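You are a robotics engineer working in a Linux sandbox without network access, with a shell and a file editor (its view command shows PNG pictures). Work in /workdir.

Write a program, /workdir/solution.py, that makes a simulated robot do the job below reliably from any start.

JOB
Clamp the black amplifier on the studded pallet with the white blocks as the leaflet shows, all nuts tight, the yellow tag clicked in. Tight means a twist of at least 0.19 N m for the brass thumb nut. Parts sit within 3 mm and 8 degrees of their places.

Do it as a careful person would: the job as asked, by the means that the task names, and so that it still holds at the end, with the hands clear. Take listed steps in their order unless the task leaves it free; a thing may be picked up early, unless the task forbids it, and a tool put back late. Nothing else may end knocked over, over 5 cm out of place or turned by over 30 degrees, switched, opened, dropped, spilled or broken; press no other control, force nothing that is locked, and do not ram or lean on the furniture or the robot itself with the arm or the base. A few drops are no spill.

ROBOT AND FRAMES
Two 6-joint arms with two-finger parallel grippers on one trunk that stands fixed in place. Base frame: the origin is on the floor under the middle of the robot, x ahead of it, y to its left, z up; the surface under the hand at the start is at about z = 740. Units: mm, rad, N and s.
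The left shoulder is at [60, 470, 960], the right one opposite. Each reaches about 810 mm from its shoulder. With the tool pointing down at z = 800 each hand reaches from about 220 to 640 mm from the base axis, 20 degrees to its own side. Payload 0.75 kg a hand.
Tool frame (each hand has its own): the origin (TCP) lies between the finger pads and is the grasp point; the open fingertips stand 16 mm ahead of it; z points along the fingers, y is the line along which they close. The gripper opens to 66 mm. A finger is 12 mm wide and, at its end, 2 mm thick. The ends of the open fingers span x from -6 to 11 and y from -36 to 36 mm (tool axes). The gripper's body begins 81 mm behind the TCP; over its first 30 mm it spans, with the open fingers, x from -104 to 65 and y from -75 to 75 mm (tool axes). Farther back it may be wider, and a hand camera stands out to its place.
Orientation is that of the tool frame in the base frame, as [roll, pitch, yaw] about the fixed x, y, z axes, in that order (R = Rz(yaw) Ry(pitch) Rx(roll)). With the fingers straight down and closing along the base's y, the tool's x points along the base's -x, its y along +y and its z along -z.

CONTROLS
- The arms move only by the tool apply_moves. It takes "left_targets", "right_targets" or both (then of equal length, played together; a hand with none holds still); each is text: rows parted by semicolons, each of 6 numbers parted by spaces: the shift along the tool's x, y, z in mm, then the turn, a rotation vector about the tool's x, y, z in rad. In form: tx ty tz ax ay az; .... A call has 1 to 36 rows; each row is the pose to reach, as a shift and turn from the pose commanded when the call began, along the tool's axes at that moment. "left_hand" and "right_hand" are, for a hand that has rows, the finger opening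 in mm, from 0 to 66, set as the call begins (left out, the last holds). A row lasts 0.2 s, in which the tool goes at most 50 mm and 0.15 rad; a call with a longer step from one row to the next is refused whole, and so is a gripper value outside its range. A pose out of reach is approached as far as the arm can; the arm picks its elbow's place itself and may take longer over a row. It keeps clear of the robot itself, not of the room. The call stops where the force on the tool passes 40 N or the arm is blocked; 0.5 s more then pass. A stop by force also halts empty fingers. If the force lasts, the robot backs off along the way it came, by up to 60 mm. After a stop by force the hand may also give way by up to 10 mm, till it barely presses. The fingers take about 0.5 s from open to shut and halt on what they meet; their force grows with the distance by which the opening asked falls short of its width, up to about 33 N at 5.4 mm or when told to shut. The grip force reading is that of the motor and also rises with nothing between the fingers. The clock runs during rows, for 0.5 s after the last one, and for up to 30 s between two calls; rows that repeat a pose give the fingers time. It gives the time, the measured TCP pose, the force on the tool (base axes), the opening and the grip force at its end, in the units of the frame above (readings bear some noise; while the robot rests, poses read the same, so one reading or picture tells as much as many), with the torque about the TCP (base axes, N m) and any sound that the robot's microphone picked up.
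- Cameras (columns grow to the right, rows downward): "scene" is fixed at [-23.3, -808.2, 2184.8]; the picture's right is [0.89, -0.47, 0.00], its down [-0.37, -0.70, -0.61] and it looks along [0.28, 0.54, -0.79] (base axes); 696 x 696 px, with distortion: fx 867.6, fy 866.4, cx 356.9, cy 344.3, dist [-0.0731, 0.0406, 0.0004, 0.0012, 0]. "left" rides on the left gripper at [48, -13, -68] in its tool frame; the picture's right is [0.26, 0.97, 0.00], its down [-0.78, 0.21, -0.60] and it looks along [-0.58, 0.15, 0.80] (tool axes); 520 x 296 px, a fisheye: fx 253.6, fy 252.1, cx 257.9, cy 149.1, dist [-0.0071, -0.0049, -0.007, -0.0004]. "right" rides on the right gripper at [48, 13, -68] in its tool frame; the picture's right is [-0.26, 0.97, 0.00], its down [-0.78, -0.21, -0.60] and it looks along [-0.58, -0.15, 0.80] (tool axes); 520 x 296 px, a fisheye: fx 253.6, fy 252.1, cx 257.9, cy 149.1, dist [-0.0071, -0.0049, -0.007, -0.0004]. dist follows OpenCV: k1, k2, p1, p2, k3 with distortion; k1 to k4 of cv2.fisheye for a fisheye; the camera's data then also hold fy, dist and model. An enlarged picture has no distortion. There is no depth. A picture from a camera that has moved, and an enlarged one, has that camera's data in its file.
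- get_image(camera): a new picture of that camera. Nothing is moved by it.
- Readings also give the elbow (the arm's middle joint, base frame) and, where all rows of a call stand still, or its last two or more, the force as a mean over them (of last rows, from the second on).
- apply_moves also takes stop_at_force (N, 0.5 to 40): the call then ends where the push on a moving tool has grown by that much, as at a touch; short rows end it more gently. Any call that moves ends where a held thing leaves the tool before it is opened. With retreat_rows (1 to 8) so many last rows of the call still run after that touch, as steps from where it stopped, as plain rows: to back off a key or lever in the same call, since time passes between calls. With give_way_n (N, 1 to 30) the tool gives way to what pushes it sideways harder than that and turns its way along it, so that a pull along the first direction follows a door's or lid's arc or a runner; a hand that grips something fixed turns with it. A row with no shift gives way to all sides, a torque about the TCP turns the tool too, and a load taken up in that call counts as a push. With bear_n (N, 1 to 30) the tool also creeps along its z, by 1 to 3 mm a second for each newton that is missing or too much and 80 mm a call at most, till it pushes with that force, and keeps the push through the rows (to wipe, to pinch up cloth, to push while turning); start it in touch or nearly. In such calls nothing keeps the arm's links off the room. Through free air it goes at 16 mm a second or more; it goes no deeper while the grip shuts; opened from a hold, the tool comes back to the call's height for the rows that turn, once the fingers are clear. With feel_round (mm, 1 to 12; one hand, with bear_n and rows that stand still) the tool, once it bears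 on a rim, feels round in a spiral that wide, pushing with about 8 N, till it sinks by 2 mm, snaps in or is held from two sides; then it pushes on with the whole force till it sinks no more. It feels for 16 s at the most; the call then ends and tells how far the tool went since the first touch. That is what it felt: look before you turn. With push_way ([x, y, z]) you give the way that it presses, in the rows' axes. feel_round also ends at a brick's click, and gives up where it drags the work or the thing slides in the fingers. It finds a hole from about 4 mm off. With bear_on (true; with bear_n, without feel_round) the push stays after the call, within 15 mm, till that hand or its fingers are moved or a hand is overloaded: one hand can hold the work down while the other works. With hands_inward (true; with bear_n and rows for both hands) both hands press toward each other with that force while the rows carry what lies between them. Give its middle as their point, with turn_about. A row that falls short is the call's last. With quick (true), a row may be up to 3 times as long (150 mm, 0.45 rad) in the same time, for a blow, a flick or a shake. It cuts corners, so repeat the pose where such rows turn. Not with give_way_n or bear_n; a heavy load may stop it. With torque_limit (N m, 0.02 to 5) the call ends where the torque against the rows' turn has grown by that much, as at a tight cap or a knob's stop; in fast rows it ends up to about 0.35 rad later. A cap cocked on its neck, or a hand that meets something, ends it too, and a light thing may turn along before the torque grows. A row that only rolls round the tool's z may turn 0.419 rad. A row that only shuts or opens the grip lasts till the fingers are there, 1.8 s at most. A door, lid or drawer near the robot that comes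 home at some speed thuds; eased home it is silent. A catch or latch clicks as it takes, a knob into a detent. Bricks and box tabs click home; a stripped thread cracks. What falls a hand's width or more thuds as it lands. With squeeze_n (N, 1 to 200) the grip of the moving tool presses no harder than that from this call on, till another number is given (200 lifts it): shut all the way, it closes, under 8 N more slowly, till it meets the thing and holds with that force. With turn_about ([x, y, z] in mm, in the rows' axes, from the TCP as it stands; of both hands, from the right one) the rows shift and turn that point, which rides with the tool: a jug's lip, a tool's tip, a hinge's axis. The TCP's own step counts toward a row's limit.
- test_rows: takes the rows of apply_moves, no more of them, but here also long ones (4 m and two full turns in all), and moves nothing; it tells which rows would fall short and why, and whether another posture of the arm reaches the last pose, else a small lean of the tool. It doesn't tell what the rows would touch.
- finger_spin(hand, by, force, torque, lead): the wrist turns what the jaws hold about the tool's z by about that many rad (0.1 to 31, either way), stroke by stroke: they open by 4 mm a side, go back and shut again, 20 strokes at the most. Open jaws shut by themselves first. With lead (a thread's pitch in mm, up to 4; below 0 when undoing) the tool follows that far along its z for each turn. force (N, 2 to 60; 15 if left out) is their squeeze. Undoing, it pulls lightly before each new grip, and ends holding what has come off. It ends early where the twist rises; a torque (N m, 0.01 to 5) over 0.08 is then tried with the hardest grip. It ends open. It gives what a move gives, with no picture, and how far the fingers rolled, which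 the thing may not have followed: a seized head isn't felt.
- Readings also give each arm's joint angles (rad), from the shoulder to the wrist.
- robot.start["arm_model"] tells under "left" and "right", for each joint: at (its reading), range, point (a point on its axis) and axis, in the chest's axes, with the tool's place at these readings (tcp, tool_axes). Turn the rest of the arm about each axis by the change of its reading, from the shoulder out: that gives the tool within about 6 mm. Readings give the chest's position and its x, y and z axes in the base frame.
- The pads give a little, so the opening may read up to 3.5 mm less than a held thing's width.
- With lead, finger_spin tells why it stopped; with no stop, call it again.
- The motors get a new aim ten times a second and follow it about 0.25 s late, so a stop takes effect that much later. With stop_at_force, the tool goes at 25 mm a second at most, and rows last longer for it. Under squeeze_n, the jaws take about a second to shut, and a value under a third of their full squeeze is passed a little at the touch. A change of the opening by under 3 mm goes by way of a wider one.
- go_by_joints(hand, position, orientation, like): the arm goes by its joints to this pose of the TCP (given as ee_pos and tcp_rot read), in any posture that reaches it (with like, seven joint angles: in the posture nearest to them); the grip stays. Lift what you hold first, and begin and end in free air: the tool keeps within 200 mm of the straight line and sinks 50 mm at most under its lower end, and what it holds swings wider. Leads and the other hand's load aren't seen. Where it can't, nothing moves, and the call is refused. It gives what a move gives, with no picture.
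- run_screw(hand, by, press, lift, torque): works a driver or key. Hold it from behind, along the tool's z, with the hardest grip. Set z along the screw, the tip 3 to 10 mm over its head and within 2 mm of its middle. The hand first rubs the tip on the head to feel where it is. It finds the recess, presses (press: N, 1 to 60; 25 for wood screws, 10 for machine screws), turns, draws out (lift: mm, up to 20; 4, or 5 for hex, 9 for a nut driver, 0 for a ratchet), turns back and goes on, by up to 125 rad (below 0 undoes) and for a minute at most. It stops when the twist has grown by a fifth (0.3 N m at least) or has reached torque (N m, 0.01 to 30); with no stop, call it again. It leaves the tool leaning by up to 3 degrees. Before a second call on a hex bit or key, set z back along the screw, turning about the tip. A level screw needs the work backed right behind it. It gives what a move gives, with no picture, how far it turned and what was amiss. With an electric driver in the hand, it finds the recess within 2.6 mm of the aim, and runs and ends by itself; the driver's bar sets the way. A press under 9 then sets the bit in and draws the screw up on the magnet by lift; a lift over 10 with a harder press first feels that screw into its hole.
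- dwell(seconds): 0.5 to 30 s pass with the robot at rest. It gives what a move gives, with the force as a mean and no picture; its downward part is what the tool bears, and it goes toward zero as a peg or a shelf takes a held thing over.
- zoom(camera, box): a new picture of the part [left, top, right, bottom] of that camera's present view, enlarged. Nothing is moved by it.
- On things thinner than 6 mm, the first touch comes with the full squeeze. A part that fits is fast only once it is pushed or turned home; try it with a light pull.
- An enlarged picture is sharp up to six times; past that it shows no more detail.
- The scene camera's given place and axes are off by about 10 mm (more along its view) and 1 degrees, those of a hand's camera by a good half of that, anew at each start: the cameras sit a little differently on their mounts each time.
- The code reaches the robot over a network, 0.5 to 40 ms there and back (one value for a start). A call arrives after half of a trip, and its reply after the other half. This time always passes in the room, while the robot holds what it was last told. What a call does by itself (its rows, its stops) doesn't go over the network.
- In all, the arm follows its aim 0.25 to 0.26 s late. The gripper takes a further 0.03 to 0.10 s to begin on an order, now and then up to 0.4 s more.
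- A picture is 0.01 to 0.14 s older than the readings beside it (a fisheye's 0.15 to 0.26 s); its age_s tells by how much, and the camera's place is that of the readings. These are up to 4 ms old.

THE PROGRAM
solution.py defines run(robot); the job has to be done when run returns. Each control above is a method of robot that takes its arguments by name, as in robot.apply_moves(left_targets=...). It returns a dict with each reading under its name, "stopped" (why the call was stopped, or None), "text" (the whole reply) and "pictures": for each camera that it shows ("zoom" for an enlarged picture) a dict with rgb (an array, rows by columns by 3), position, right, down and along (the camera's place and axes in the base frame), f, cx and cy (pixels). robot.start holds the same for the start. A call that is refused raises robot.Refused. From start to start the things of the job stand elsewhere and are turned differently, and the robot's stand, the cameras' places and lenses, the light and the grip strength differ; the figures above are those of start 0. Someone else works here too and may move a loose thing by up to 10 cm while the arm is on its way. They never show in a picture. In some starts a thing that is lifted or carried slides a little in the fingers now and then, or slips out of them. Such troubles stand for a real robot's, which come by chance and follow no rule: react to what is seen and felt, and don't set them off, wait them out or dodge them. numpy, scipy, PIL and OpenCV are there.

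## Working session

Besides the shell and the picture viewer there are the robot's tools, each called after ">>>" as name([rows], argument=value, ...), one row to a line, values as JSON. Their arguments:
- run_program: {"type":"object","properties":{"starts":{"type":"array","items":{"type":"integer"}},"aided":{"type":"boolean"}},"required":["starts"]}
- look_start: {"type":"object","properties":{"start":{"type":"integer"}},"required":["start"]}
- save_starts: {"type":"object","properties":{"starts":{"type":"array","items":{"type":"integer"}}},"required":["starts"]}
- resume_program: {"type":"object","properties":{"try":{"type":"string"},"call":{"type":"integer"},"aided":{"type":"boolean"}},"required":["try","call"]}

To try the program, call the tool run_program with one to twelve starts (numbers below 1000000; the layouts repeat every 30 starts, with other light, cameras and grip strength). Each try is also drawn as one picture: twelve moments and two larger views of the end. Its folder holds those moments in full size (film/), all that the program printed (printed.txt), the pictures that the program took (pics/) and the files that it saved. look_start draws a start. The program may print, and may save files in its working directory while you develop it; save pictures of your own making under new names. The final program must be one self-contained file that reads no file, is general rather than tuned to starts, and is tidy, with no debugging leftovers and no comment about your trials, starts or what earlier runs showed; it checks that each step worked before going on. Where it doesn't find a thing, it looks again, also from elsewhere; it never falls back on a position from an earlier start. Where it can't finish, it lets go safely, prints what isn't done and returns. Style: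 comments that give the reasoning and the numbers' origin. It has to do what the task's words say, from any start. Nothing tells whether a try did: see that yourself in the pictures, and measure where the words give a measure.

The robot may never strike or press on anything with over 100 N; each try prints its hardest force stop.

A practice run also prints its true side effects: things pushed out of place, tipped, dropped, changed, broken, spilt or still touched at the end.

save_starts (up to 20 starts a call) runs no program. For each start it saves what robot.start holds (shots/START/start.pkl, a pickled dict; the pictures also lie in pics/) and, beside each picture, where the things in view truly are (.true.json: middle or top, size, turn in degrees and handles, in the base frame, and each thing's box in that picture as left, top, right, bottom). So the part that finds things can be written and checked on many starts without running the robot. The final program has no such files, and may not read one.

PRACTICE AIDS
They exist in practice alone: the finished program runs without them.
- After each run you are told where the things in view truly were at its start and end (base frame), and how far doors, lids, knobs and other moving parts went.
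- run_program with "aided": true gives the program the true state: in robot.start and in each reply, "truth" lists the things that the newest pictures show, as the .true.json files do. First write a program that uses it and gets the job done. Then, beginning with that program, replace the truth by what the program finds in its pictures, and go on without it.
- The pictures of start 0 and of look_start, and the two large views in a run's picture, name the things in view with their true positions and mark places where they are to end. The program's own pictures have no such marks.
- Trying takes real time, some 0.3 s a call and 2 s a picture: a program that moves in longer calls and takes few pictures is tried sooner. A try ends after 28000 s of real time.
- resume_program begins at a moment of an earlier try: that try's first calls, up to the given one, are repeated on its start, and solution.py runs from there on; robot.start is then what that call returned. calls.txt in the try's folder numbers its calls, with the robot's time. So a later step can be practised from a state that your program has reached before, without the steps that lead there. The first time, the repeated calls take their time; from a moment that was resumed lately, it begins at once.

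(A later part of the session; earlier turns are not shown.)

View /workdir/dev/a.png

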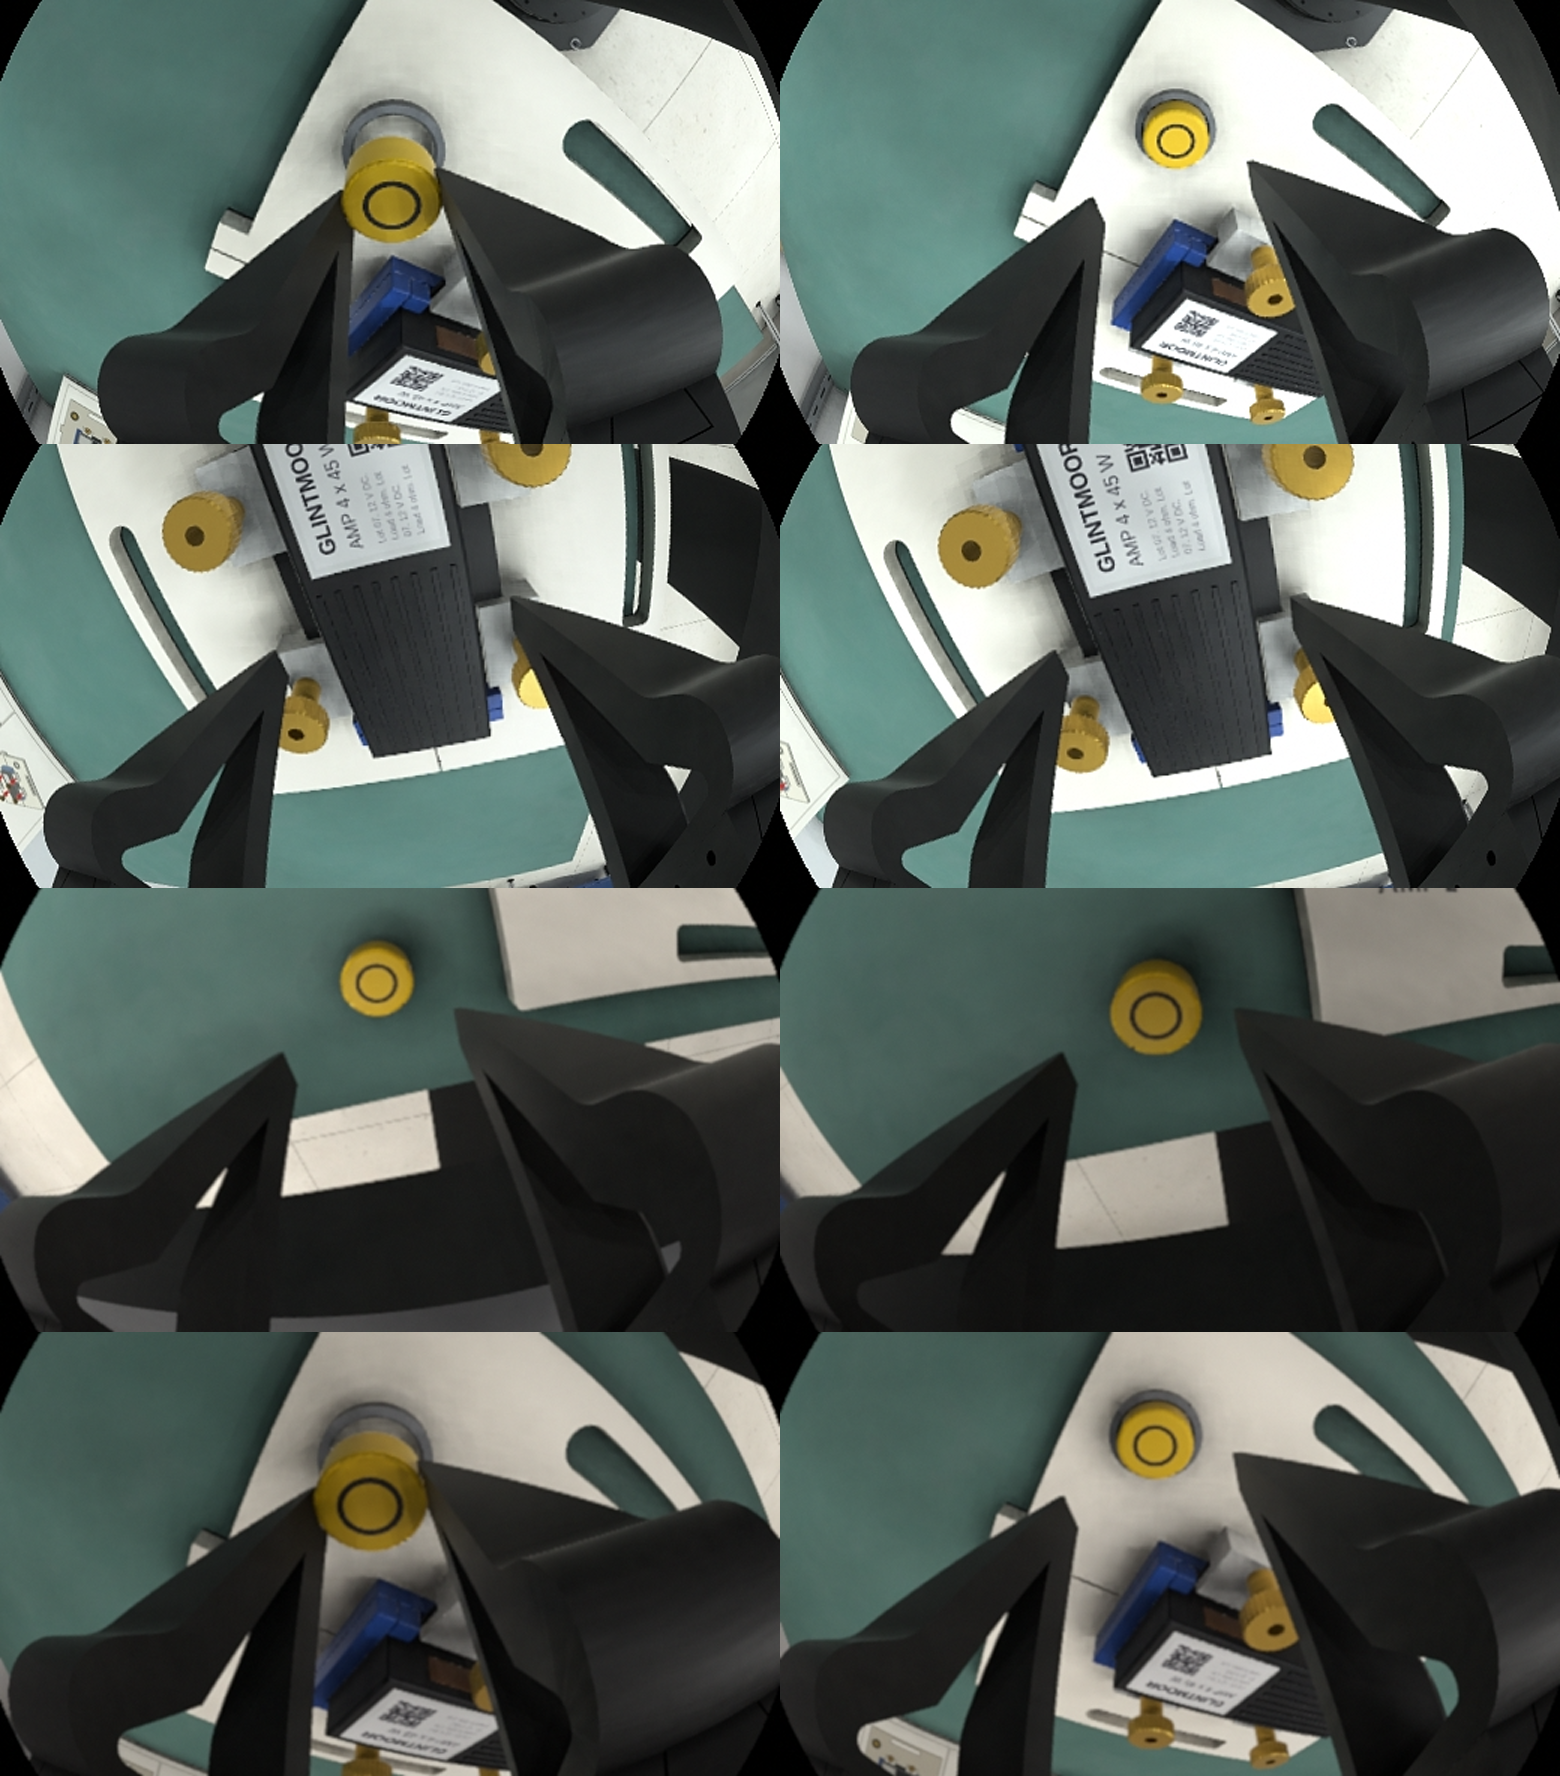

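View /workdir/dev/leaf.png

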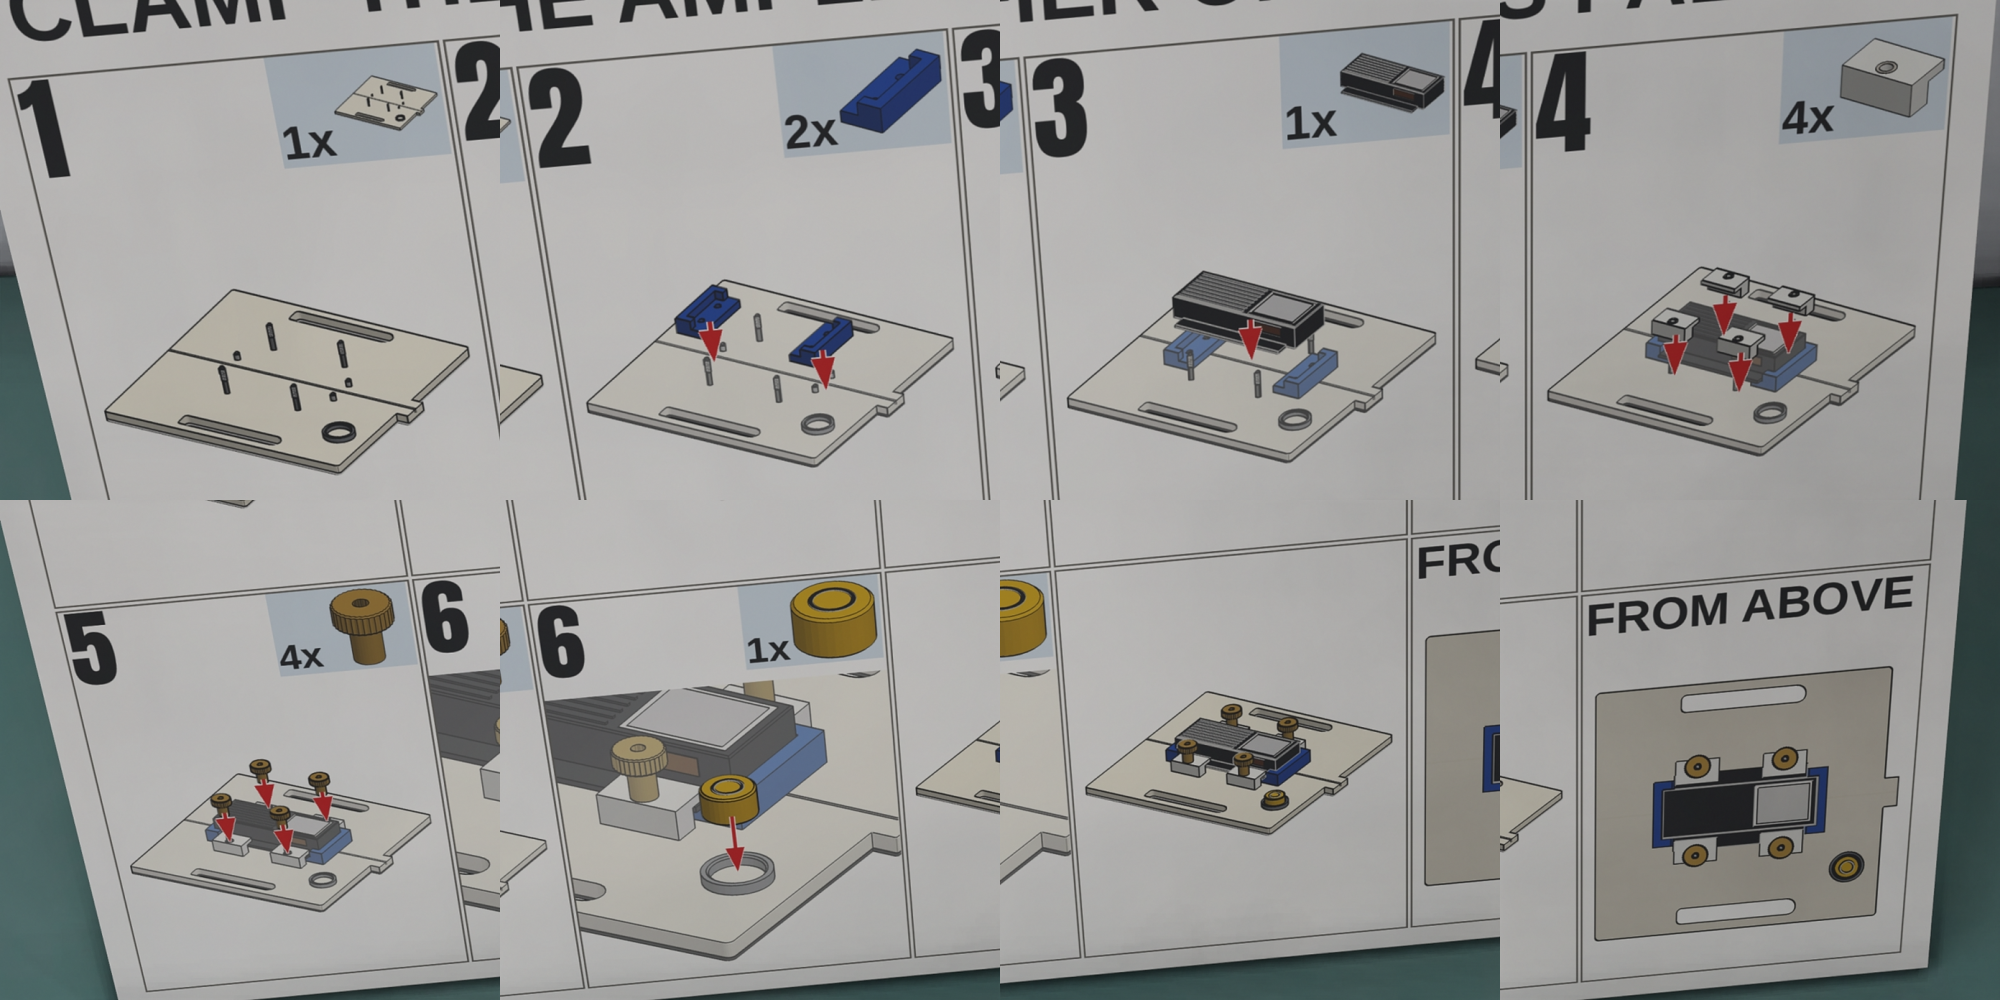

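```bash
cd /workdir; sed -n 60,100p src/00_geometry.py; cat src/10_shapes.py src/20_vision.py
```

```text
def apply(T, points):
    return np.asarray(points, float) @ T[:3, :3].T + T[:3, 3]


def shifted(T, shift):
    """T moved along the axes of the frame that it is given in."""
    return pose(T[:3, 3] + shift, T[:3, :3])


def lifted(T, height):
    return shifted(T, (0, 0, height))


def adjoint(T):
    """Carries a small step from the frame T to the frame that T is given in."""
    R, p = T[:3, :3], T[:3, 3]
    return np.block([[R, np.cross(p, R.T).T], [np.zeros((3, 3)), R]])


def spread(mm, degrees):
    """Covariance of a step from its standard deviations (one or three each)."""
    return np.diag(np.r_[np.ones(3) * mm, np.ones(3) * DEG * degrees] ** 2)


def carried(T, covariance):
    A = adjoint(T)
    return A @ covariance @ A.T


# ---------------------------------------------------------------------------
# Shapes: solids for sight lines and clearance, and edges for pose fitting.
# ---------------------------------------------------------------------------

LIGHT, YELLOW = 0, 1        # the two picture channels in which edges are sought
UP = np.array([0.0, 0.0, 1.0])


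class Shape:
    """A union of boxes and upright cylinders, with marks on their top faces.

    outline is (channel, sign): how the thing differs from what lies behind it.
    """

    def __init__(self, boxes=(), cylinders=(), outline=(LIGHT, 1), pitch=2.0):
        self.boxes = np.array(boxes, float).reshape(-1, 2, 3)           # low, high corner
        self.cylinders = np.array(cylinders, float).reshape(-1, 5)      # x, y, r, low z, high z
        self.outline, self.pitch = outline, pitch
        # No point of it is farther from its origin than this.
        self.extent = max([norm(abs(box).max(0)) for box in self.boxes]
                          + [np.hypot(np.hypot(x, y) + r, high) for x, y, r, _, high in self.cylinders])
        # A row: point, the normals of the two faces that meet there, mark, outline sign.
        self.samples = np.zeros((0, 11))
        self.sides = []

    def _add(self, points, first, second, mark, sign=None):
        rows = np.full((len(points), 11), float(self.outline[1] if sign is None else sign))
        rows[:, :3], rows[:, 3:6], rows[:, 6:9], rows[:, 9] = points, first, second, mark
        if not mark:
            # Where two solids join flush there is no edge to be seen.
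            aside = 0.3 * (rows[:, 3:6] - rows[:, 6:9])
            rows = rows[(self.distance(points + aside) > 0.1) & (self.distance(points - aside) > 0.1)]
        self.samples = np.vstack([self.samples, rows])

    def line(self, a, b, first, second, mark=0):
        a, b = np.array(a, float), np.array(b, float)
        count = max(2, int(norm(b - a) / self.pitch))
        self._add(a + np.outer((np.arange(count) + 0.5) / count, b - a), first, second, mark)

    def circle(self, centre, radius, face=UP, mark=0, sign=None, arc=(0, 2 * np.pi)):
        """mark is 1 where the inside is lighter, -1 where it is darker, 2 where it may be either."""
        count = max(12, int(radius * (arc[1] - arc[0]) / min(self.pitch, 3)))
        angle = arc[0] + (arc[1] - arc[0]) * (np.arange(count) + 0.5) / count
        outward = np.c_[np.cos(angle), np.sin(angle), 0 * angle]
        self._add(np.array(centre) + radius * outward, face, outward, mark, sign)

    def rectangle(self, x0, x1, y0, y1, z, mark, sides=(0, 1, 2, 3)):
        corners = [(x0, y0, z), (x1, y0, z), (x1, y1, z), (x0, y1, z), (x0, y0, z)]
        outward = [(0, -1, 0), (1, 0, 0), (0, 1, 0), (-1, 0, 0)]
        for i in sides:
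            self.line(corners[i], corners[i + 1], UP, outward[i], mark)

    def box_edges(self, box, top_only=False):
        axes = np.eye(3)
        for (i, j, k), (s, t) in itertools.product([(2, 0, 1), (2, 1, 0), (0, 1, 2)],
                                                   itertools.product((0, 1), repeat=2)):
            if top_only and (i != 2 or s == 0):
                continue
            a = np.zeros(3)
            a[i], a[j], a[k] = box[s][i], box[t][j], box[0][k] + 0.8     # corners are rounded
            b = a.copy()
            b[k] = box[1][k] - 0.8
            self.line(a, b, axes[i] * (2 * s - 1), axes[j] * (2 * t - 1))

    def distance(self, points):
        """Signed distance of the points from the nearest solid."""
        points = np.asarray(points, float)
        best = np.full(points.shape[:-1], 1e6)
        for low, high in self.boxes:
            d = np.maximum(low - points, points - high)
            best = np.minimum(best, norm(np.maximum(d, 0), axis=-1) + np.minimum(d.max(-1), 0))
        for x, y, r, low, high in self.cylinders:
            a = np.hypot(points[..., 0] - x, points[..., 1] - y) - r
            b = np.maximum(low - points[..., 2], points[..., 2] - high)
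            best = np.minimum(best, np.hypot(np.maximum(a, 0), np.maximum(b, 0))
                              + np.minimum(np.maximum(a, b), 0))
        return best

    def hides(self, points, eye, grow=-0.15):
        """Which of the points lie behind a solid (grown by so much) as seen from eye."""
        ray = eye - points
        ray[abs(ray) < 1e-9] = 1e-9
        hidden = np.zeros(len(points), bool)
        for low, high in self.boxes:
            a, b = (low - grow - points) / ray, (high + grow - points) / ray
            hidden |= np.maximum(np.minimum(a, b).max(1), 0) < np.minimum(np.maximum(a, b).min(1), 1)
        length2 = (ray[:, :2] ** 2).sum(1)
        for x, y, r, low, high in self.cylinders:
            off = points[:, :2] - (x, y)
            middle = -(off * ray[:, :2]).sum(1) / length2
            half = np.sqrt(np.maximum(middle ** 2 - ((off ** 2).sum(1) - (r + grow) ** 2) / length2, 0))
            a, b = (low - grow - points[:, 2]) / ray[:, 2], (high + grow - points[:, 2]) / ray[:, 2]
            hidden |= (np.maximum(np.maximum(middle - half, np.minimum(a, b)), 0)
                       < np.minimum(np.minimum(middle + half, np.maximum(a, b)), 1))
        return hidden

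    def edges(self, eye):
        """Visible edge points: point, tangent, way to the telling side, channel, sign."""
        point, first, second, signs = np.split(self.samples, [3, 6, 9], axis=1)
        mark, sign = signs.T
        view = eye - point
        view /= norm(view, axis=1)[:, None]
        facing1, facing2 = (first * view).sum(1), (second * view).sum(1)
        front1, front2 = facing1 > 0, facing2 > 0
        crease = front1 & front2
        keep = np.where(mark != 0, facing1 > 0.15,
                        np.where(crease, np.minimum(facing1, facing2) > 0.1, front1 | front2))
        inward = np.where(front1[:, None], -second, -first)
        channel = np.where((mark != 0) | crease, LIGHT, self.outline[0])
        # Which side is the lighter one isn't known at a crease, nor where the thing lies before itself.
        before_itself = self.hides(point - 0.5 * inward, point - 300 * view)
        sign = np.where(mark != 0, np.where(abs(mark) == 1, mark, 0), np.where(crease | before_itself, 0, sign))
        rows = [np.c_[point, np.cross(first, second), inward, channel, sign][keep]]
        for x, y, r, low, high, side_channel, side_sign in self.sides:
            towards = eye[:2] - (x, y)
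            heights = np.linspace(low, high, max(3, int((high - low) / min(self.pitch, 2))))
            for s in (1, -1):
                a = np.arctan2(towards[1], towards[0]) + s * np.arccos(min(1, r / norm(towards)))
                row = [x + r * np.cos(a), y + r * np.sin(a), 0, 0, 0, 1, -np.cos(a), -np.sin(a), 0,
                       side_channel, side_sign]
                rows.append(np.tile(row, (len(heights), 1)))
                rows[-1][:, 2] = heights
        rows = np.vstack(rows)
        return rows[~self.hides(rows[:, :3], eye)]


# All sizes below were measured in enlarged pictures of the things. A part's frame
# lies in the middle of its underside; the pallet's lies in the middle of its top
# face, with x towards its tab.

PLATE = 12.0                                    # the pallet's top above the table
STUDS = [(x, y) for x in (42.0, -42.0) for y in (49.3, -49.3)]
STUD_TOP, PIN_TOP, RING_TOP = 32.0, 8.0, 6.0
PINS = [(x, y) for x in (66.0, -66.0) for y in (16.0, -16.0)]
RING = (108.0, -78.0)
SLOT = 117.5                                    # the two hand slots lie at this y
BLOCK_HOLE, BLOCK_TOP, NUT_TOP, TAG_TOP = -5.55, 17.5, 28.2, 16.0
REST_SEAT, AMP_TOP = 8.35, 26.7
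LABEL = [(x, y, AMP_TOP + 0.7) for x in (13.9, 70.6) for y in (-22.8, 22.8)]


def pallet_shape():
    shape = Shape([[(-140, -137, -PLATE), (140, 137, 0)], [(139, -13.8, -PLATE), (153.5, 18.1, 0)]],
                  [(x, y, 3, 0, STUD_TOP) for x, y in STUDS] + [(x, y, 3, 0, PIN_TOP) for x, y in PINS]
                  + [(*RING, 17, 0, RING_TOP)], pitch=5.0)
    for box in shape.boxes:
        shape.box_edges(box, top_only=True)
    shape.rectangle(-138, 150, 1.45, 2.95, 0, -1, sides=(0, 2))         # the scribed line
    for y in (SLOT, -SLOT):
        shape.rectangle(-54, 50, y - 8.9, y + 8.9, 0, -1, sides=(0, 2))
        shape.rectangle(-59, 50, y - 4, y + 4, 0, -1, sides=(3,))
        shape.circle((50, y, 0), 8.9, mark=-1, arc=(-1.5, 1.5))
    shape.circle((*RING, RING_TOP), 17, sign=-1)                        # the ring is grey
    shape.circle((*RING, 0.4), 17, face=-UP, sign=-1)
    shape.sides = [(x, y, 3, 3, STUD_TOP - 2, LIGHT, -1) for x, y in STUDS]
    return shape


def stud_shape():
    shape = Shape(cylinders=[(0, 0, 3, 0, STUD_TOP)])
    shape.circle((0, 0, STUD_TOP), 3)
    shape.circle((0, 0, 0), 3, face=-UP)
    return shape


def rest_shape():
    shape = Shape([[(-16, -36, 0), (16, 36, REST_SEAT)], [(7.9, -36, 0), (16, 36, 18.15)],
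                   [(-1.6, -36, 0), (16, -27.9, 18.15)], [(-1.6, 27.9, 0), (16, 36, 18.15)]],
                  outline=(YELLOW, -1))
    for box in shape.boxes:
        shape.box_edges(box)
    for y, (z, face) in itertools.product((16, -16), ((REST_SEAT, UP), (0, -UP))):
        shape.circle((-2, y, z), 3.4, face, mark=2 if face[2] < 0 else -1)
    return shape


def amplifier_shape():
    shape = Shape([[(-75.2, -26.9, 0), (75.2, 26.9, AMP_TOP)], [(-64.4, -42.25, 0), (64.4, 42.25, 1.9)]],
                  outline=(LIGHT, -1), pitch=3.0)
    for box in shape.boxes:
        shape.box_edges(box)
    shape.rectangle(LABEL[0][0], LABEL[3][0], LABEL[0][1], *LABEL[3][1:], mark=1)
    return shape


def block_shape():
    shape = Shape([[(-21.1, -13.1, 0), (21.1, 1, BLOCK_TOP)], [(-21.1, -13.1, 12.8), (21.1, 13.1, BLOCK_TOP)]],
                  outline=(LIGHT, 0), pitch=1.5)
    for box in shape.boxes:
        shape.box_edges(box)
    for z, face in ((BLOCK_TOP, UP), (0, -UP)):
        shape.circle((0, BLOCK_HOLE, z), 3.15, face, mark=-1)           # the bore
        shape.circle((0, BLOCK_HOLE, z), 5.1, face, mark=2)             # its shiny sleeve
    return shape


def nut_shape():
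    shape = Shape(cylinders=[(0, 0, 12, 19.35, NUT_TOP), (0, 0, 5.9, 0, 20)], outline=(YELLOW, 1), pitch=1.5)
    shape.circle((0, 0, NUT_TOP), 12)
    shape.circle((0, 0, 19.35), 12, face=-UP)
    shape.circle((0, 0, 0), 5.9, face=-UP)
    shape.circle((0, 0, NUT_TOP), 3.07, mark=-1)
    shape.circle((0, 0, 0), 3.07, face=-UP, mark=-1)
    shape.sides = [(0, 0, 12, 20.5, 27, YELLOW, 1), (0, 0, 5.9, 1, 18.5, YELLOW, 1)]
    return shape


def tag_shape():
    shape = Shape(cylinders=[(0, 0, 13, 0.7, 15.3), (0, 0, 12.3, 0, TAG_TOP)], outline=(YELLOW, 1), pitch=1.5)
    shape.circle((0, 0, 15.4), 12.9)
    shape.circle((0, 0, 0.7), 13, face=-UP)
    shape.circle((0, 0, TAG_TOP), 7.5, mark=-1)                         # the printed ring
    shape.circle((0, 0, TAG_TOP), 6.0, mark=1)
    shape.sides = [(0, 0, 13, 2, 14, YELLOW, 1)]
    return shape


# ---------------------------------------------------------------------------
# Pictures, and fitting a shape's edges to them.
# ---------------------------------------------------------------------------

def sample(image, pixels):
    """Bilinear values of an image at an n x m array of pixels."""
    return cv2.remap(image, pixels.astype(np.float32), None, cv2.INTER_LINEAR,
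                     borderMode=cv2.BORDER_REPLICATE)


class Picture:
    """A picture from a hand's fisheye, or an enlarged part of it, which has no distortion.
    Points are in the camera's frame."""

    def __init__(self, data, T, green):
        self.rgb, self.pose, self.green = np.asarray(data["rgb"]), T, green         # green: the table's colour
        self.size = np.array(self.rgb.shape[1::-1])
        self.focal = np.array([data["f"], data.get("fy", data["f"])])
        self.centre = np.array([data["cx"], data["cy"]])
        self.is_fisheye, self.dist = data.get("model") == "fisheye", data.get("dist")
        # Square roots of the colours: shadows then count less and noise is even.
        r, g, b = np.sqrt(self.rgb.astype(np.float32)).transpose(2, 0, 1)
        self.channels = cv2.GaussianBlur(np.dstack([(r + g + b) / 3, (r + g) / 2 - b]), (0, 0), 0.6)
        # Where the picture shows the room; a fisheye has black corners.
        self.open = np.ones(self.rgb.shape[:2], np.uint8)
        if self.is_fisheye:
            rays = self.rays(np.dstack(np.meshgrid(*map(np.arange, self.size))))
            self.open[rays[..., 2] < np.cos(1.0)] = 0
        self._gradients = {}

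    def _bend(self, angle):
        return angle * (1 + sum(k * angle ** (2 * i + 2) for i, k in enumerate(self.dist)))

    def project(self, points):
        if self.is_fisheye:
            radius = norm(points[..., :2], axis=-1) + 1e-9
            angle = np.arctan2(radius, points[..., 2])
            bent = self._bend(np.minimum(angle, 1.3)) + np.maximum(angle - 1.3, 0)
            xy = points[..., :2] * (bent / radius)[..., None]
        else:
            xy = points[..., :2] / np.maximum(points[..., 2:], 1e-3)
        return xy * self.focal + self.centre

    def rays(self, pixels):
        seen = (np.asarray(pixels, float) - self.centre) / self.focal
        if self.is_fisheye:
            radius = norm(seen, axis=-1) + 1e-9
            angle = radius.copy()
            for _ in range(4):
                angle += radius - self._bend(np.minimum(angle, 1.3))
            return np.concatenate([seen * (np.sin(angle) / radius)[..., None], np.cos(angle)[..., None]], -1)
        rays = np.concatenate([seen, np.ones_like(seen[..., :1])], -1)
        return rays / norm(rays, axis=-1)[..., None]

    def shows(self, pixels, margin=3):
        inside = ((pixels > margin) & (pixels < self.size - 1 - margin)).all(-1)
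        index = np.clip(np.rint(pixels), 0, self.size - 1).astype(int)
        return inside & (self.open[index[..., 1], index[..., 0]] > 0)

    def gradients(self, blur):
        """Both channels' slopes along x and y, scaled to the height of a step."""
        if blur not in self._gradients:
            image = cv2.GaussianBlur(self.channels, (0, 0), blur)
            dy, dx = np.gradient(image, axis=(0, 1))
            self._gradients[blur] = np.dstack([dx, dy]) * np.float32(2.5 * np.hypot(blur, 0.9))
        return self._gradients[blur]


class Fit:
    """A shape's pose in the camera's frame, its covariance, and how well it matches."""

    def __init__(self, T, covariance, matched, visible):
        self.T, self.covariance, self.matched, self.visible = T, covariance, matched, visible
        self.share = matched / max(visible, 1)
        self.merit = matched - 1.5 * (visible - matched)    # for choosing between stances
        # Mostly over 0.8 of the edges match where the thing is, and under 0.5 elsewhere.
        self.good, self.sure = (self.share > limit and matched > 25 for limit in (0.62, 0.78))


def edge_pixels(picture, shape, T, screens):
    """The shape's visible edge points: pixel, normal, slope by a step of T, channel, sign.

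    screens are (shape, pose in the camera's frame) of things that may hide it.
    """
    rows = shape.edges(inv(T)[:3, 3])
    points = apply(T, rows[:, :3])
    pixel = picture.project(points)
    keep = picture.shows(pixel) & (points[:, 2] > 10)
    for other, place in screens:
        back = inv(place)
        keep[keep] = ~other.hides(apply(back, points[keep]), back[:3, 3], grow=1.5)
    rows, points, pixel = rows[keep], points[keep], pixel[keep]
    by_shift = np.stack([picture.project(points + 0.01 * T[:3, i]) - pixel for i in range(3)], -1) / 0.01
    slope = np.concatenate([by_shift, np.cross(rows[:, None, :3], by_shift)], -1)
    tangent = np.einsum("nij,nj->ni", by_shift, rows[:, 3:6])
    normal = tangent[:, ::-1] * (1, -1) / (norm(tangent, axis=1)[:, None] + 1e-9)
    normal *= np.sign(np.einsum("ni,nij,nj->n", normal, by_shift, rows[:, 6:9]))[:, None]
    return pixel, normal, slope, rows[:, 9].astype(int), rows[:, 10]


def signed(values, channel, sign):
    """From both channels' slopes (n x m x 2) the one that tells; sign 0 takes any."""
    own = np.where(channel[:, None] == LIGHT, values[..., 0], values[..., 1]) * sign[:, None]
    return np.where(sign[:, None] == 0, np.hypot(values[..., 0], 1.5 * values[..., 1]), own)


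def search(picture, shape, T, covariance, screens=()):
    """Roughly the pose, within the covariance, at which most edges lie on edges.

    Random steps are scored on a blurred picture; the best of them give the
    spread and the blur of the next round.
    """
    random = np.random.default_rng(0)
    for _ in range(7):
        pixel, normal, slope, channel, sign = edge_pixels(picture, shape, T, screens)
        if len(pixel) < 12:
            break
        use = slice(None, None, 1 + len(pixel) // 160)
        pixel, normal, slope, channel, sign = pixel[use], normal[use], slope[use], channel[use], sign[use]
        reach = np.sqrt(np.einsum("ni,nij,jk,nlk,nl->n", normal, slope, covariance, slope, normal,
                                  optimize=True).mean())
        if reach < 1.2:
            break
        steps = random.multivariate_normal(np.zeros(6), covariance, 900, method="eigh")
        steps[0] = 0
        found = sample(picture.gradients(1 if reach < 4 else 2 if reach < 8 else 4),
                       pixel[:, None] + (slope @ steps.T).transpose(0, 2, 1))
        across = found[..., :2] * normal[:, None, :1] + found[..., 2:] * normal[:, None, 1:]
        strength = np.maximum(signed(across, channel, sign), 0)
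        best = steps[np.argsort(-(strength / (strength + 1.5)).sum(0))[:20]]
        middle = best[:4].mean(0)
        covariance = 0.7 * (best - middle).T @ (best - middle) / len(best) + 0.05 * covariance
        T = T @ motion(middle)
    return T


def refine(picture, shape, T, expected, covariance, screens=(), radii=(6, 4, 3, 2)):
    """Least squares on the distances to the nearest fitting edges, with a prior."""
    prior = inv(covariance)
    information, matched, visible = prior, 0, 0
    for radius in radii:
        pixel, normal, slope, channel, sign = edge_pixels(picture, shape, T, screens)
        visible = len(pixel)
        if visible < 12:
            return Fit(T, covariance, 0, visible)
        offsets = np.arange(-radius - 1, radius + 1.1, 0.5)
        profile = sample(picture.channels, pixel[:, None] + offsets[:, None] * normal[:, None])
        rise = signed(profile[:, 2:] - profile[:, :-2], channel, sign)
        before, here, after = rise[:, :-2], rise[:, 1:-1], rise[:, 2:]
        peak = (here >= before) & (here > after) & (here > 0.12)         # the grain stays below this
        place = offsets[2:-2] + 0.25 * (before - after) / np.minimum(before - 2 * here + after, -1e-6)
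        # A weak ripple beside a strong edge comes from the camera's sharpening.
        merit = np.where(peak & (here > 0.25 * here.max(1, keepdims=True)), here / (np.abs(here) + 0.4), 0)
        along = np.einsum("ni,nij->nj", normal, slope)
        off_prior, step, rows = step_of(inv(expected) @ T), np.zeros(6), np.arange(visible)
        for scale in (0.5 * radius, 0.35 * radius, 0.25 * radius):
            miss = place - (along @ step)[:, None]
            weight = merit / (1 + (miss / scale) ** 2) ** 2
            best = weight.argmax(1)
            # Neighbouring points err together, so each is trusted to 1 px only.
            weight = weight[rows, best]
            information = prior + (along.T * weight) @ along
            step = np.linalg.solve(information, along.T @ (weight * place[rows, best]) - prior @ off_prior)
        # An edge matches within a pixel, or within the 0.4 mm to which the shapes are known.
        matched = int(((abs(miss[rows, best]) < np.maximum(1, 0.4 * norm(along[:, :3], axis=1))) & (weight > 0)).sum())
        T = T @ motion(step)
    return Fit(T, inv(information), matched, visible)


def locate(picture, shape, expected, covariance, screens=()):
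    """Fit the shape near where it is expected; the covariance is in its own frame."""
    def worth(fit):
        off = step_of(inv(expected) @ fit.T)
        return fit.share - 0.003 * off @ inv(covariance) @ off

    return max((refine(picture, shape, T, expected, covariance, screens)
                for T in (expected, search(picture, shape, expected, covariance, screens))), key=worth)
```

```bash
cd /workdir; cat src/25_fingers.py src/35_calibration.py src/40_parts.py src/55_route.py
```

```text
# ---------------------------------------------------------------------------
# The hand's shape.
# ---------------------------------------------------------------------------

OPEN, FINGER_TIP = 66.0, 16.0
PAD = 3.0               # the fingertips' middle, along the tool's x


class Fingers:
    """Both fingers at an opening, in the tool's frame (measured in the hand's pictures).

    Each is a wedge: 9.8 mm wide and 2 mm thick at its tip, and growing from there.
    """

    def __init__(self, opening):
        self.inner = opening / 2 + 0.1

    def section(self, back):
        """Low and high x, inner and outer |y| at so many mm behind the tip."""
        return -1.9 - 0.355 * back, 7.9 + 0.2 * back, self.inner + 0.1 * back, self.inner + 2.06 + 0.437 * back

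    def edges(self, _eye):
        """Their outline as the hand's own camera sees it, in the form of Shape.edges."""
        rows = []
        for s in (1, -1):
            def corner(back, i, j):
                section = self.section(back)
                return np.array([section[i], s * section[j], FINGER_TIP - back])
            for a, b, inward in ((corner(0, 0, 2) + (1.5, 0, 0), corner(0, 1, 2) - (1.5, 0, 0), (0, 0, -1)),
                                 (corner(2, 0, 2), corner(45, 0, 2), (1, 0, 0)),
                                 (corner(2, 1, 3), corner(30, 1, 3), (0, -s, 0))):
                rows += [[*point, *(b - a) / norm(b - a), *inward, LIGHT, -1] for point in np.linspace(a, b, 14)]
        return np.array(rows)

    def mask(self, picture, eye):
        """Strike the fingers and their knuckles from the picture's open part."""
        for s in (1, -1):
            for backs in zip(range(0, 70, 10), range(10, 80, 10)):
                corners = []
                for back in backs:
                    x0, x1, y0, y1 = self.section(back)
                    knuckle = np.clip(back - 30, 0, 14)
                    corners += [(x, s * y, FINGER_TIP + 0.5 - back) for x in np.linspace(x0 - 0.6, x1 + 0.6, 3)
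                                for y in np.linspace(y0 - 0.6, y1 + 0.6 + 1.6 * knuckle, 4)]
                points = apply(inv(eye), corners)
                points[:, 2] = np.maximum(points[:, 2], 5)
                cv2.fillConvexPoly(picture.open, cv2.convexHull(picture.project(points).astype(np.int32)), 0)


def balls(low, high, radius=16.0):
    """Balls (x, y, z, radius) that fill a box and stand some mm out of it."""
    low, high = np.array(low) + 8, np.array(high) - 8
    lines = [np.linspace(a, b, int((b - a) / 20) + 2) for a, b in zip(low, high)]
    return [(*centre, radius) for centre in itertools.product(*lines)]


# The gripper behind its fingers, as seen in the scene camera: rail, motor, the
# bracket on one side, the camera on the other, and the wrist.
GRIPPER = np.array(balls((-28, -77, -103), (25, 77, -68)) + balls((-45, -35, -135), (20, 35, -100))
                   + [(x, y, z, 18) for x, z in np.linspace((-45, -103), (-105, -135), 5) for y in (12, -12)]
                   + [(48, y, -68, 14) for y in (13, -13)] + [(0, 0, z, 40) for z in (-150, -175, -200)])


@functools.lru_cache
def hand_balls(opening):
    fingers = []
    for back in (0, 3, 6, 10, 14, 19, 24, 30, 37, 45, 54, 64):
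        x0, x1, y0, y1 = Fingers(opening).section(back)
        fingers += [(x, s * y, FINGER_TIP - back, 0.06 * back) for x in np.linspace(x0, x1, 3 + back // 12)
                    for y in np.linspace(y0, y1 + (6 if back > 40 else 0), 2 + back // 25) for s in (1, -1)]
    return np.vstack([fingers, GRIPPER])


def as_balls(points):
    return np.pad(points, ((0, 0), (0, 1)))


def moved_balls(T, some):
    return np.c_[apply(T, some[:, :3]), some[:, 3]]


def on_tips(T):
    """The tool, turned like T, that has the lower edge of its shut fingertips at T's origin."""
    return T @ pose((np.clip(40 * T[2, 0], -4, 4) - PAD, 0, -FINGER_TIP))


def backed(T, distance):
    """The tool drawn back along its fingers."""
    return shifted(T, -distance * T[:3, 2])


# ---------------------------------------------------------------------------
# Calibration. The hands truly lie up to 6 degrees from where they are read.
# Joint offsets and a misplaced camera explain that, and views of the pallet
# and of the fingers tell both.
# ---------------------------------------------------------------------------

TABLE = 740.0
PALLET, CLOSE_UP = pallet_shape(), [130, 10, 410, 290]


def solve(residuals, x, rounds=4):
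    """Gauss-Newton; gives the solution and its covariance."""
    for _ in range(rounds):
        r = residuals(x)
        J = np.array([residuals(x + step) - r for step in 1e-5 * np.eye(len(x))]).T / 1e-5
        covariance = inv(J.T @ J)
        x = x - covariance @ J.T @ r
    return x, covariance


def whitener(covariance):
    return inv(np.linalg.cholesky(covariance))


class Calibration:
    """The unknowns are both arms' errors and the pallet's x, y, z and yaw."""

    def __init__(self, arms, pallet):
        self.arms, self.views = arms, []
        self.x = self.first = np.r_[np.zeros(24), pallet[:3, 3], yaw_of(pallet)]
        arm = np.r_[np.full(6, 2 * DEG), np.full(3, 3.0), np.full(3, 0.7 * DEG)]
        self.deviation = np.r_[arm, arm, 25, 25, 1.5, 4 * DEG]
        self.covariance = np.diag(self.deviation ** 2)

    def predict(self, x, arm, q):
        """The pallet (or, without joints, the tool) in the frame of the arm's camera."""
        errors = x[:24].reshape(2, 12)[self.arms.index(arm)]
        if q is None:
            return inv(arm.eye(errors))
        return inv(arm.tool(q, errors) @ arm.eye(errors)) @ flat(*x[24:])

    def residuals(self, x):
        parts = [W @ step_of(back @ self.predict(x, arm, q)) for arm, q, back, W in self.views]
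        # A view that fits far worse than it should counts less and less.
        return np.concatenate([(x - self.first) / self.deviation]
                              + [r / (1 + r @ r / 40) ** 0.25 for r in parts])

    def add(self, arm, q, fit, slack):
        self.views.append((arm, q, inv(fit.T), whitener(fit.covariance + carried(inv(fit.T), slack))))
        self.x, self.covariance = solve(self.residuals, self.x)
        for arm, errors in zip(self.arms, self.x[:24].reshape(2, 12)):
            arm.errors = errors

    def doubt(self, arm):
        """Covariance of the pallet's pose as the arm's camera will see it."""
        back = inv(self.predict(self.x, arm, arm.q))
        J = np.array([step_of(back @ self.predict(self.x + step, arm, arm.q))
                      for step in 1e-5 * np.eye(len(self.x))]).T / 1e-5
        return J @ self.covariance @ J.T

    def view_pallet(self, arm):
        picture = arm.look()
        fit = locate(picture, PALLET, self.predict(self.x, arm, arm.q), 2 * self.doubt(arm) + spread(1.5, 0.4))
        good = fit.share > 0.6 and fit.matched > 60
        if good:
            self.add(arm, arm.q, fit, spread(0.4, 0.1))
        log("calview", arm.name, fit.matched, fit.visible)
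        return good

    def view_fingers(self, arm):
        picture = arm.look(CLOSE_UP, masked=False)
        fit = locate(picture, Fingers(arm.opening), inv(arm.mount), carried(arm.mount, spread(3, 1)))
        if fit.share > 0.7:
            self.add(arm, None, fit, spread(0.2, 0.1))
        log("calfinger", arm.name, fit.matched, fit.visible)
        return fit.share > 0.7

    def tour(self, arm):
        """Views from above the pallet in which each joint takes different angles; gives how many were good."""
        before = len(self.views)
        for along, height, turn, lean, roll in ((-150, 220, 0, 0, 0), (-60, 110, 0, 0, 0), (-30, 100, 0, 0, 1.3),
                                                (0, 100, 0, 0, 2.5), (0, 100, 0.9, 0.4, 0), (20, 100, 0, 0.5, 0),
                                                (0, 100, -0.9, 0.4, 0), (0, 100, 0, 0, -2.5), (-30, 100, 0, 0, -1.3),
                                                (-170, 100, 0, 0, 0)):
            pallet = flat(*self.x[24:])
            heading = arm.heading(pallet[:3, 3])
            for radius in np.arange(arm.radius(pallet[:3, 3]) + along, 200, -10):
                place = arm.shoulder + radius * rot_z(heading)[:, 0]
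                T = pointing((*place[:2], TABLE + PLATE + height), heading + turn, lean, roll)
                if arm.reaches(shifted(T, 15 * rot_z(heading)[:, 0])):
                    arm.go(T, rest=2)
                    if along == -60:
                        self.view_fingers(arm)
                    self.view_pallet(arm)
                    break
        return len(self.views) - before


# ---------------------------------------------------------------------------
# The kinds of parts: how each may be held, and where it belongs.
# ---------------------------------------------------------------------------

GREEN, WHITE, BLACK, BLUE, GOLD, GREY = range(1, 7)     # the classes of a pixel's colour
ACROSS_X, ACROSS_Y = rot_z(np.pi / 2), np.eye(3)
TURNS = np.array([flat(0, 0, 0, a) for a in np.arange(24) * np.pi / 12])


def stances(shape, is_round):
    """The poses in which a shape lies still on a level ground, the upright one first:
    on those faces of its hull that have its centre of mass well above them."""
    ring = [(np.cos(a), np.sin(a)) for a in np.arange(0.5, 24) * np.pi / 12]
    rims = [(x + r * c, y + r * s, z) for x, y, r, *ends in shape.cylinders for c, s in ring for z in ends]
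    corners = np.array([corner for box in shape.boxes for corner in itertools.product(*box.T)] + rims)
    inside = np.random.default_rng(0).uniform(corners.min(0), corners.max(0), (20000, 3))
    centre = inside[shape.distance(inside) < 0].mean(0)
    faces = np.unique(ConvexHull(corners).equations.round(3) + 0.0, axis=0)
    found = [np.eye(4)]
    for *down, offset in faces:
        foot = centre - (centre @ down + offset) * np.array(down)
        if (faces[:, :3] @ foot + faces[:, 3]).max() < 0.05 and not any(
                abs(T[2, 2] + down[2]) < 0.1 if is_round else T[2, :3] @ down < -0.99 for T in found):
            R = Rotation.align_vectors([-UP], [down])[0].as_matrix()
            found.append(pose((0, 0, -offset) - (R @ centre) * (1, 1, 0), R))
    return found


# A way to hold a part: the closing axis, the width there, the middle of the faces that are
# held, how far past that the fingertips go along the part's x, y and z, what the planner is
# charged for a second-best hold, and by how many degrees the jaws are set askew.
Hold = collections.namedtuple("Hold", "way width middle depth toll skew", defaults=(0, 0))


def or_askew(hold):
    """A part that no square grasp reaches is taken askew, if only to bring it to a better place."""
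    return [hold] + [hold._replace(toll=1.5 + abs(skew) / 20, skew=skew) for skew in (-28, -14, 14, 28)]


class Kind:
    """Each hold gives grasps (tool poses in the part's frame) all round its closing axis.

    entry is how far above its seat the part first meets the pin, stud or wall that
    guides it, places are its seats in the pallet's frame, and view is the angle from
    its z (degrees) under which the hand's camera measures it best.
    """

    def __init__(self, name, shape, colour, holds, entry=0.0, places=(), view=35, is_round=False):
        self.name, self.shape, self.colour = name, shape, colour
        self.entry, self.places, self.is_round = entry, places, is_round
        self.spins = TURNS if is_round else TURNS[:1]       # turns that make no difference
        rows = []
        for hold, pitch, flip in itertools.product(holds, np.arange(48) * np.pi / 24, (0, np.pi)):
            R = rot_z(hold.skew * DEG) @ hold.way @ rot_y(pitch) @ rot_z(flip)
            grasp = pose(hold.middle + hold.depth * R[:, 2], R) @ pose((-PAD, 0, -FINGER_TIP))
            # Held askew by the edges of the 10 mm pads, the part is wider by this much.
            slant = (hold.width + 10 * np.sin(abs(hold.skew) * DEG)) / np.cos(hold.skew * DEG) - hold.width
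            hand = moved_balls(grasp, hand_balls(round(hold.width + slant + 10)))
            if (shape.distance(hand[:, :3]) - hand[:, 3]).min() > 1:
                rows.append((grasp, hold.width, slant, hold.toll))
        self.grasps, self.widths, self.slants, self.tolls = map(np.array, zip(*rows))
        # The camera looks at the fingertips from 35 degrees beside the tool's z.
        self.blindness = (np.arccos(self.grasps[:, 2, :3] @ rot_y(-35 * DEG) @ -UP) / DEG - view) ** 2 / 2000
        self.stances = stances(shape, is_round)
        self.points = shape.samples[::1 + len(shape.samples) // 150, :3]
        self.middle = (self.points.min(0) + self.points.max(0)) / 2
        self.radius = norm(self.points - self.middle, axis=1).max()


# The holds with a toll of 1 are for parts that have fallen over.
REST = Kind("blue rest", rest_shape(), BLUE,
            [*or_askew(Hold(ACROSS_X, 32, (0, 0, 6.3), (0, 4, 3.5))), Hold(ACROSS_X, 32, (0, 0, 5), (0, 2, 2), 1),
             *(Hold(ACROSS_Y, 8, (0, y, 14), (2, 0, 2), 0.3) for y in (32, -32))],      # by a cheek
            PIN_TOP, [flat(68, 0, 0), flat(-68, 0, 0, np.pi)])
AMPLIFIER = Kind("black amplifier", amplifier_shape(), BLACK, [Hold(ACROSS_Y, 54, (0, 0, 15), (4, 0, 7))],
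                 10.0, [flat(0, 0, REST_SEAT)], view=20)
BLOCK = Kind("white block", block_shape(), WHITE,
             [Hold(ACROSS_X, 42, (0, -7.8, 9.5), (0, 2, 4.5)), *or_askew(Hold(ACROSS_Y, 26, (0, 0, 13.5), (4, 0, 1.5))),
              Hold(ACROSS_X, 42, (0, -4, 9), (0, 2, 2), 1)],
             STUD_TOP, [flat(x, y, 0, np.pi * (y > 0)) @ flat(0, -BLOCK_HOLE, 0) for x, y in STUDS])
# A nut slides onto its stud's plain end till it meets the thread, 7 mm above the block.
NUT = Kind("thumb nut", nut_shape(), GOLD,
           [Hold(ACROSS_Y, 24.5, (0, 0, 24), (2.5, 0, 4)), Hold(ACROSS_Y, 12, (0, 0, 9), (2, 0, 2), 1)],
           7.5, [flat(x, y, STUD_TOP - 7.5) for x, y in STUDS], view=45, is_round=True)
TAG = Kind("yellow tag", tag_shape(), GOLD,
           [Hold(ACROSS_Y, 26, (0, 0, 11.5), (2.5, 0, 2.5)), Hold(ACROSS_Y, 26, (0, 0, 7.5), (2.5, 0, 2), 1)],
           RING_TOP, [flat(*RING, 0)], is_round=True)
STUD = Kind("stud", stud_shape(), GREY, [Hold(ACROSS_Y, 6, (0, 0, 25), (2, 0, 4))], is_round=True)
STEPS = [REST, AMPLIFIER, BLOCK, NUT, TAG]              # in the leaflet's order


class Part:
    """A loose part has a pose of its own; a fitted one has a place on the pallet."""

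    def __init__(self, kind, T, place=None):
        self.kind, self.T, self.place = kind, T, place
        self.done = kind not in (NUT, TAG)                  # these two have to be made fast as well
        self.seated = False                                 # a nut that has been run down to its block
        self.stops = []                                     # where it has been put down on its way

    def middle(self):
        return apply(self.T, self.kind.middle)


def raised(arm, T, some, level):
    """T lifted till the balls are above the level, and drawn in if the arm needs that."""
    some = moved_balls(T, some)
    return arm.nearest(lifted(T, max(0, level - (some[:, 2] - some[:, 3]).min())))


def route(room, arm, goal, opening):
    """Poses that lead up, across and down to the goal. A load is carried as low as
    is safe, in case it slips. Where the straight way is barred, the hand goes by
    way of a place in front of the robot and turns there, if need be only there."""
    some = hand_balls(opening)
    if arm.load:
        some = np.r_[hand_balls(round(arm.opening)), as_balls(apply(arm.hold, arm.load.kind.points))]

    def gap(a, b):
        poses = [arm.tool(q) for q in arm.line(arm.joints(a), arm.joints(b), 15)]
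        return min(room.arm_gap(arm, T, some) for T in poses)

    start, options = arm.tool(), []
    hub = (330, 130 * arm.side, room.table)
    turns = [pointing(hub, arm.heading(hub), 0, np.clip(arm.joints(T)[5], -2.8, 2.8)) for T in (start, goal)]
    near = [shifted(T, (hub - T[:3, 3]) * (0.6, 0.6, 0)) for T in (start, goal)]
    wide = [T for T in (near[0], *turns, near[1]) if arm.reaches(raised(arm, T, some, room.table + 85))]
    # A moving tool strays by some 10 mm; at the ends only the room that is there can be asked for.
    first, last = (min(gap(T, T), 12) - 2 for T in (start, goal))
    heights = (45, 62, 82, 130) if arm.load else (85, 130)
    for ends, via, height in itertools.product((130, 45, 10), ([], turns, wide), heights):
        levels = [min(ends, height), *[height] * len(via), min(ends, height)]       # low ends pass under the shelf
        poses = [raised(arm, T, some, room.table + level) for T, level in zip((start, *via, goal), levels)]
        spare = min(gap(start, poses[0]) - first, gap(poses[-1], goal) - last,
                    *(gap(a, b) - 12 for a, b in zip(poses, poses[1:])))
        options.append((spare, poses + [goal]))
        if spare >= 0:
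            break
    spare, poses = max(options, key=lambda option: option[0])
    log("route", arm.name, spare, len(options), poses)
    if spare < min(first, 0) - 12:
        raise Trouble(f"the {arm.name} hand has no free way")
    return poses
```

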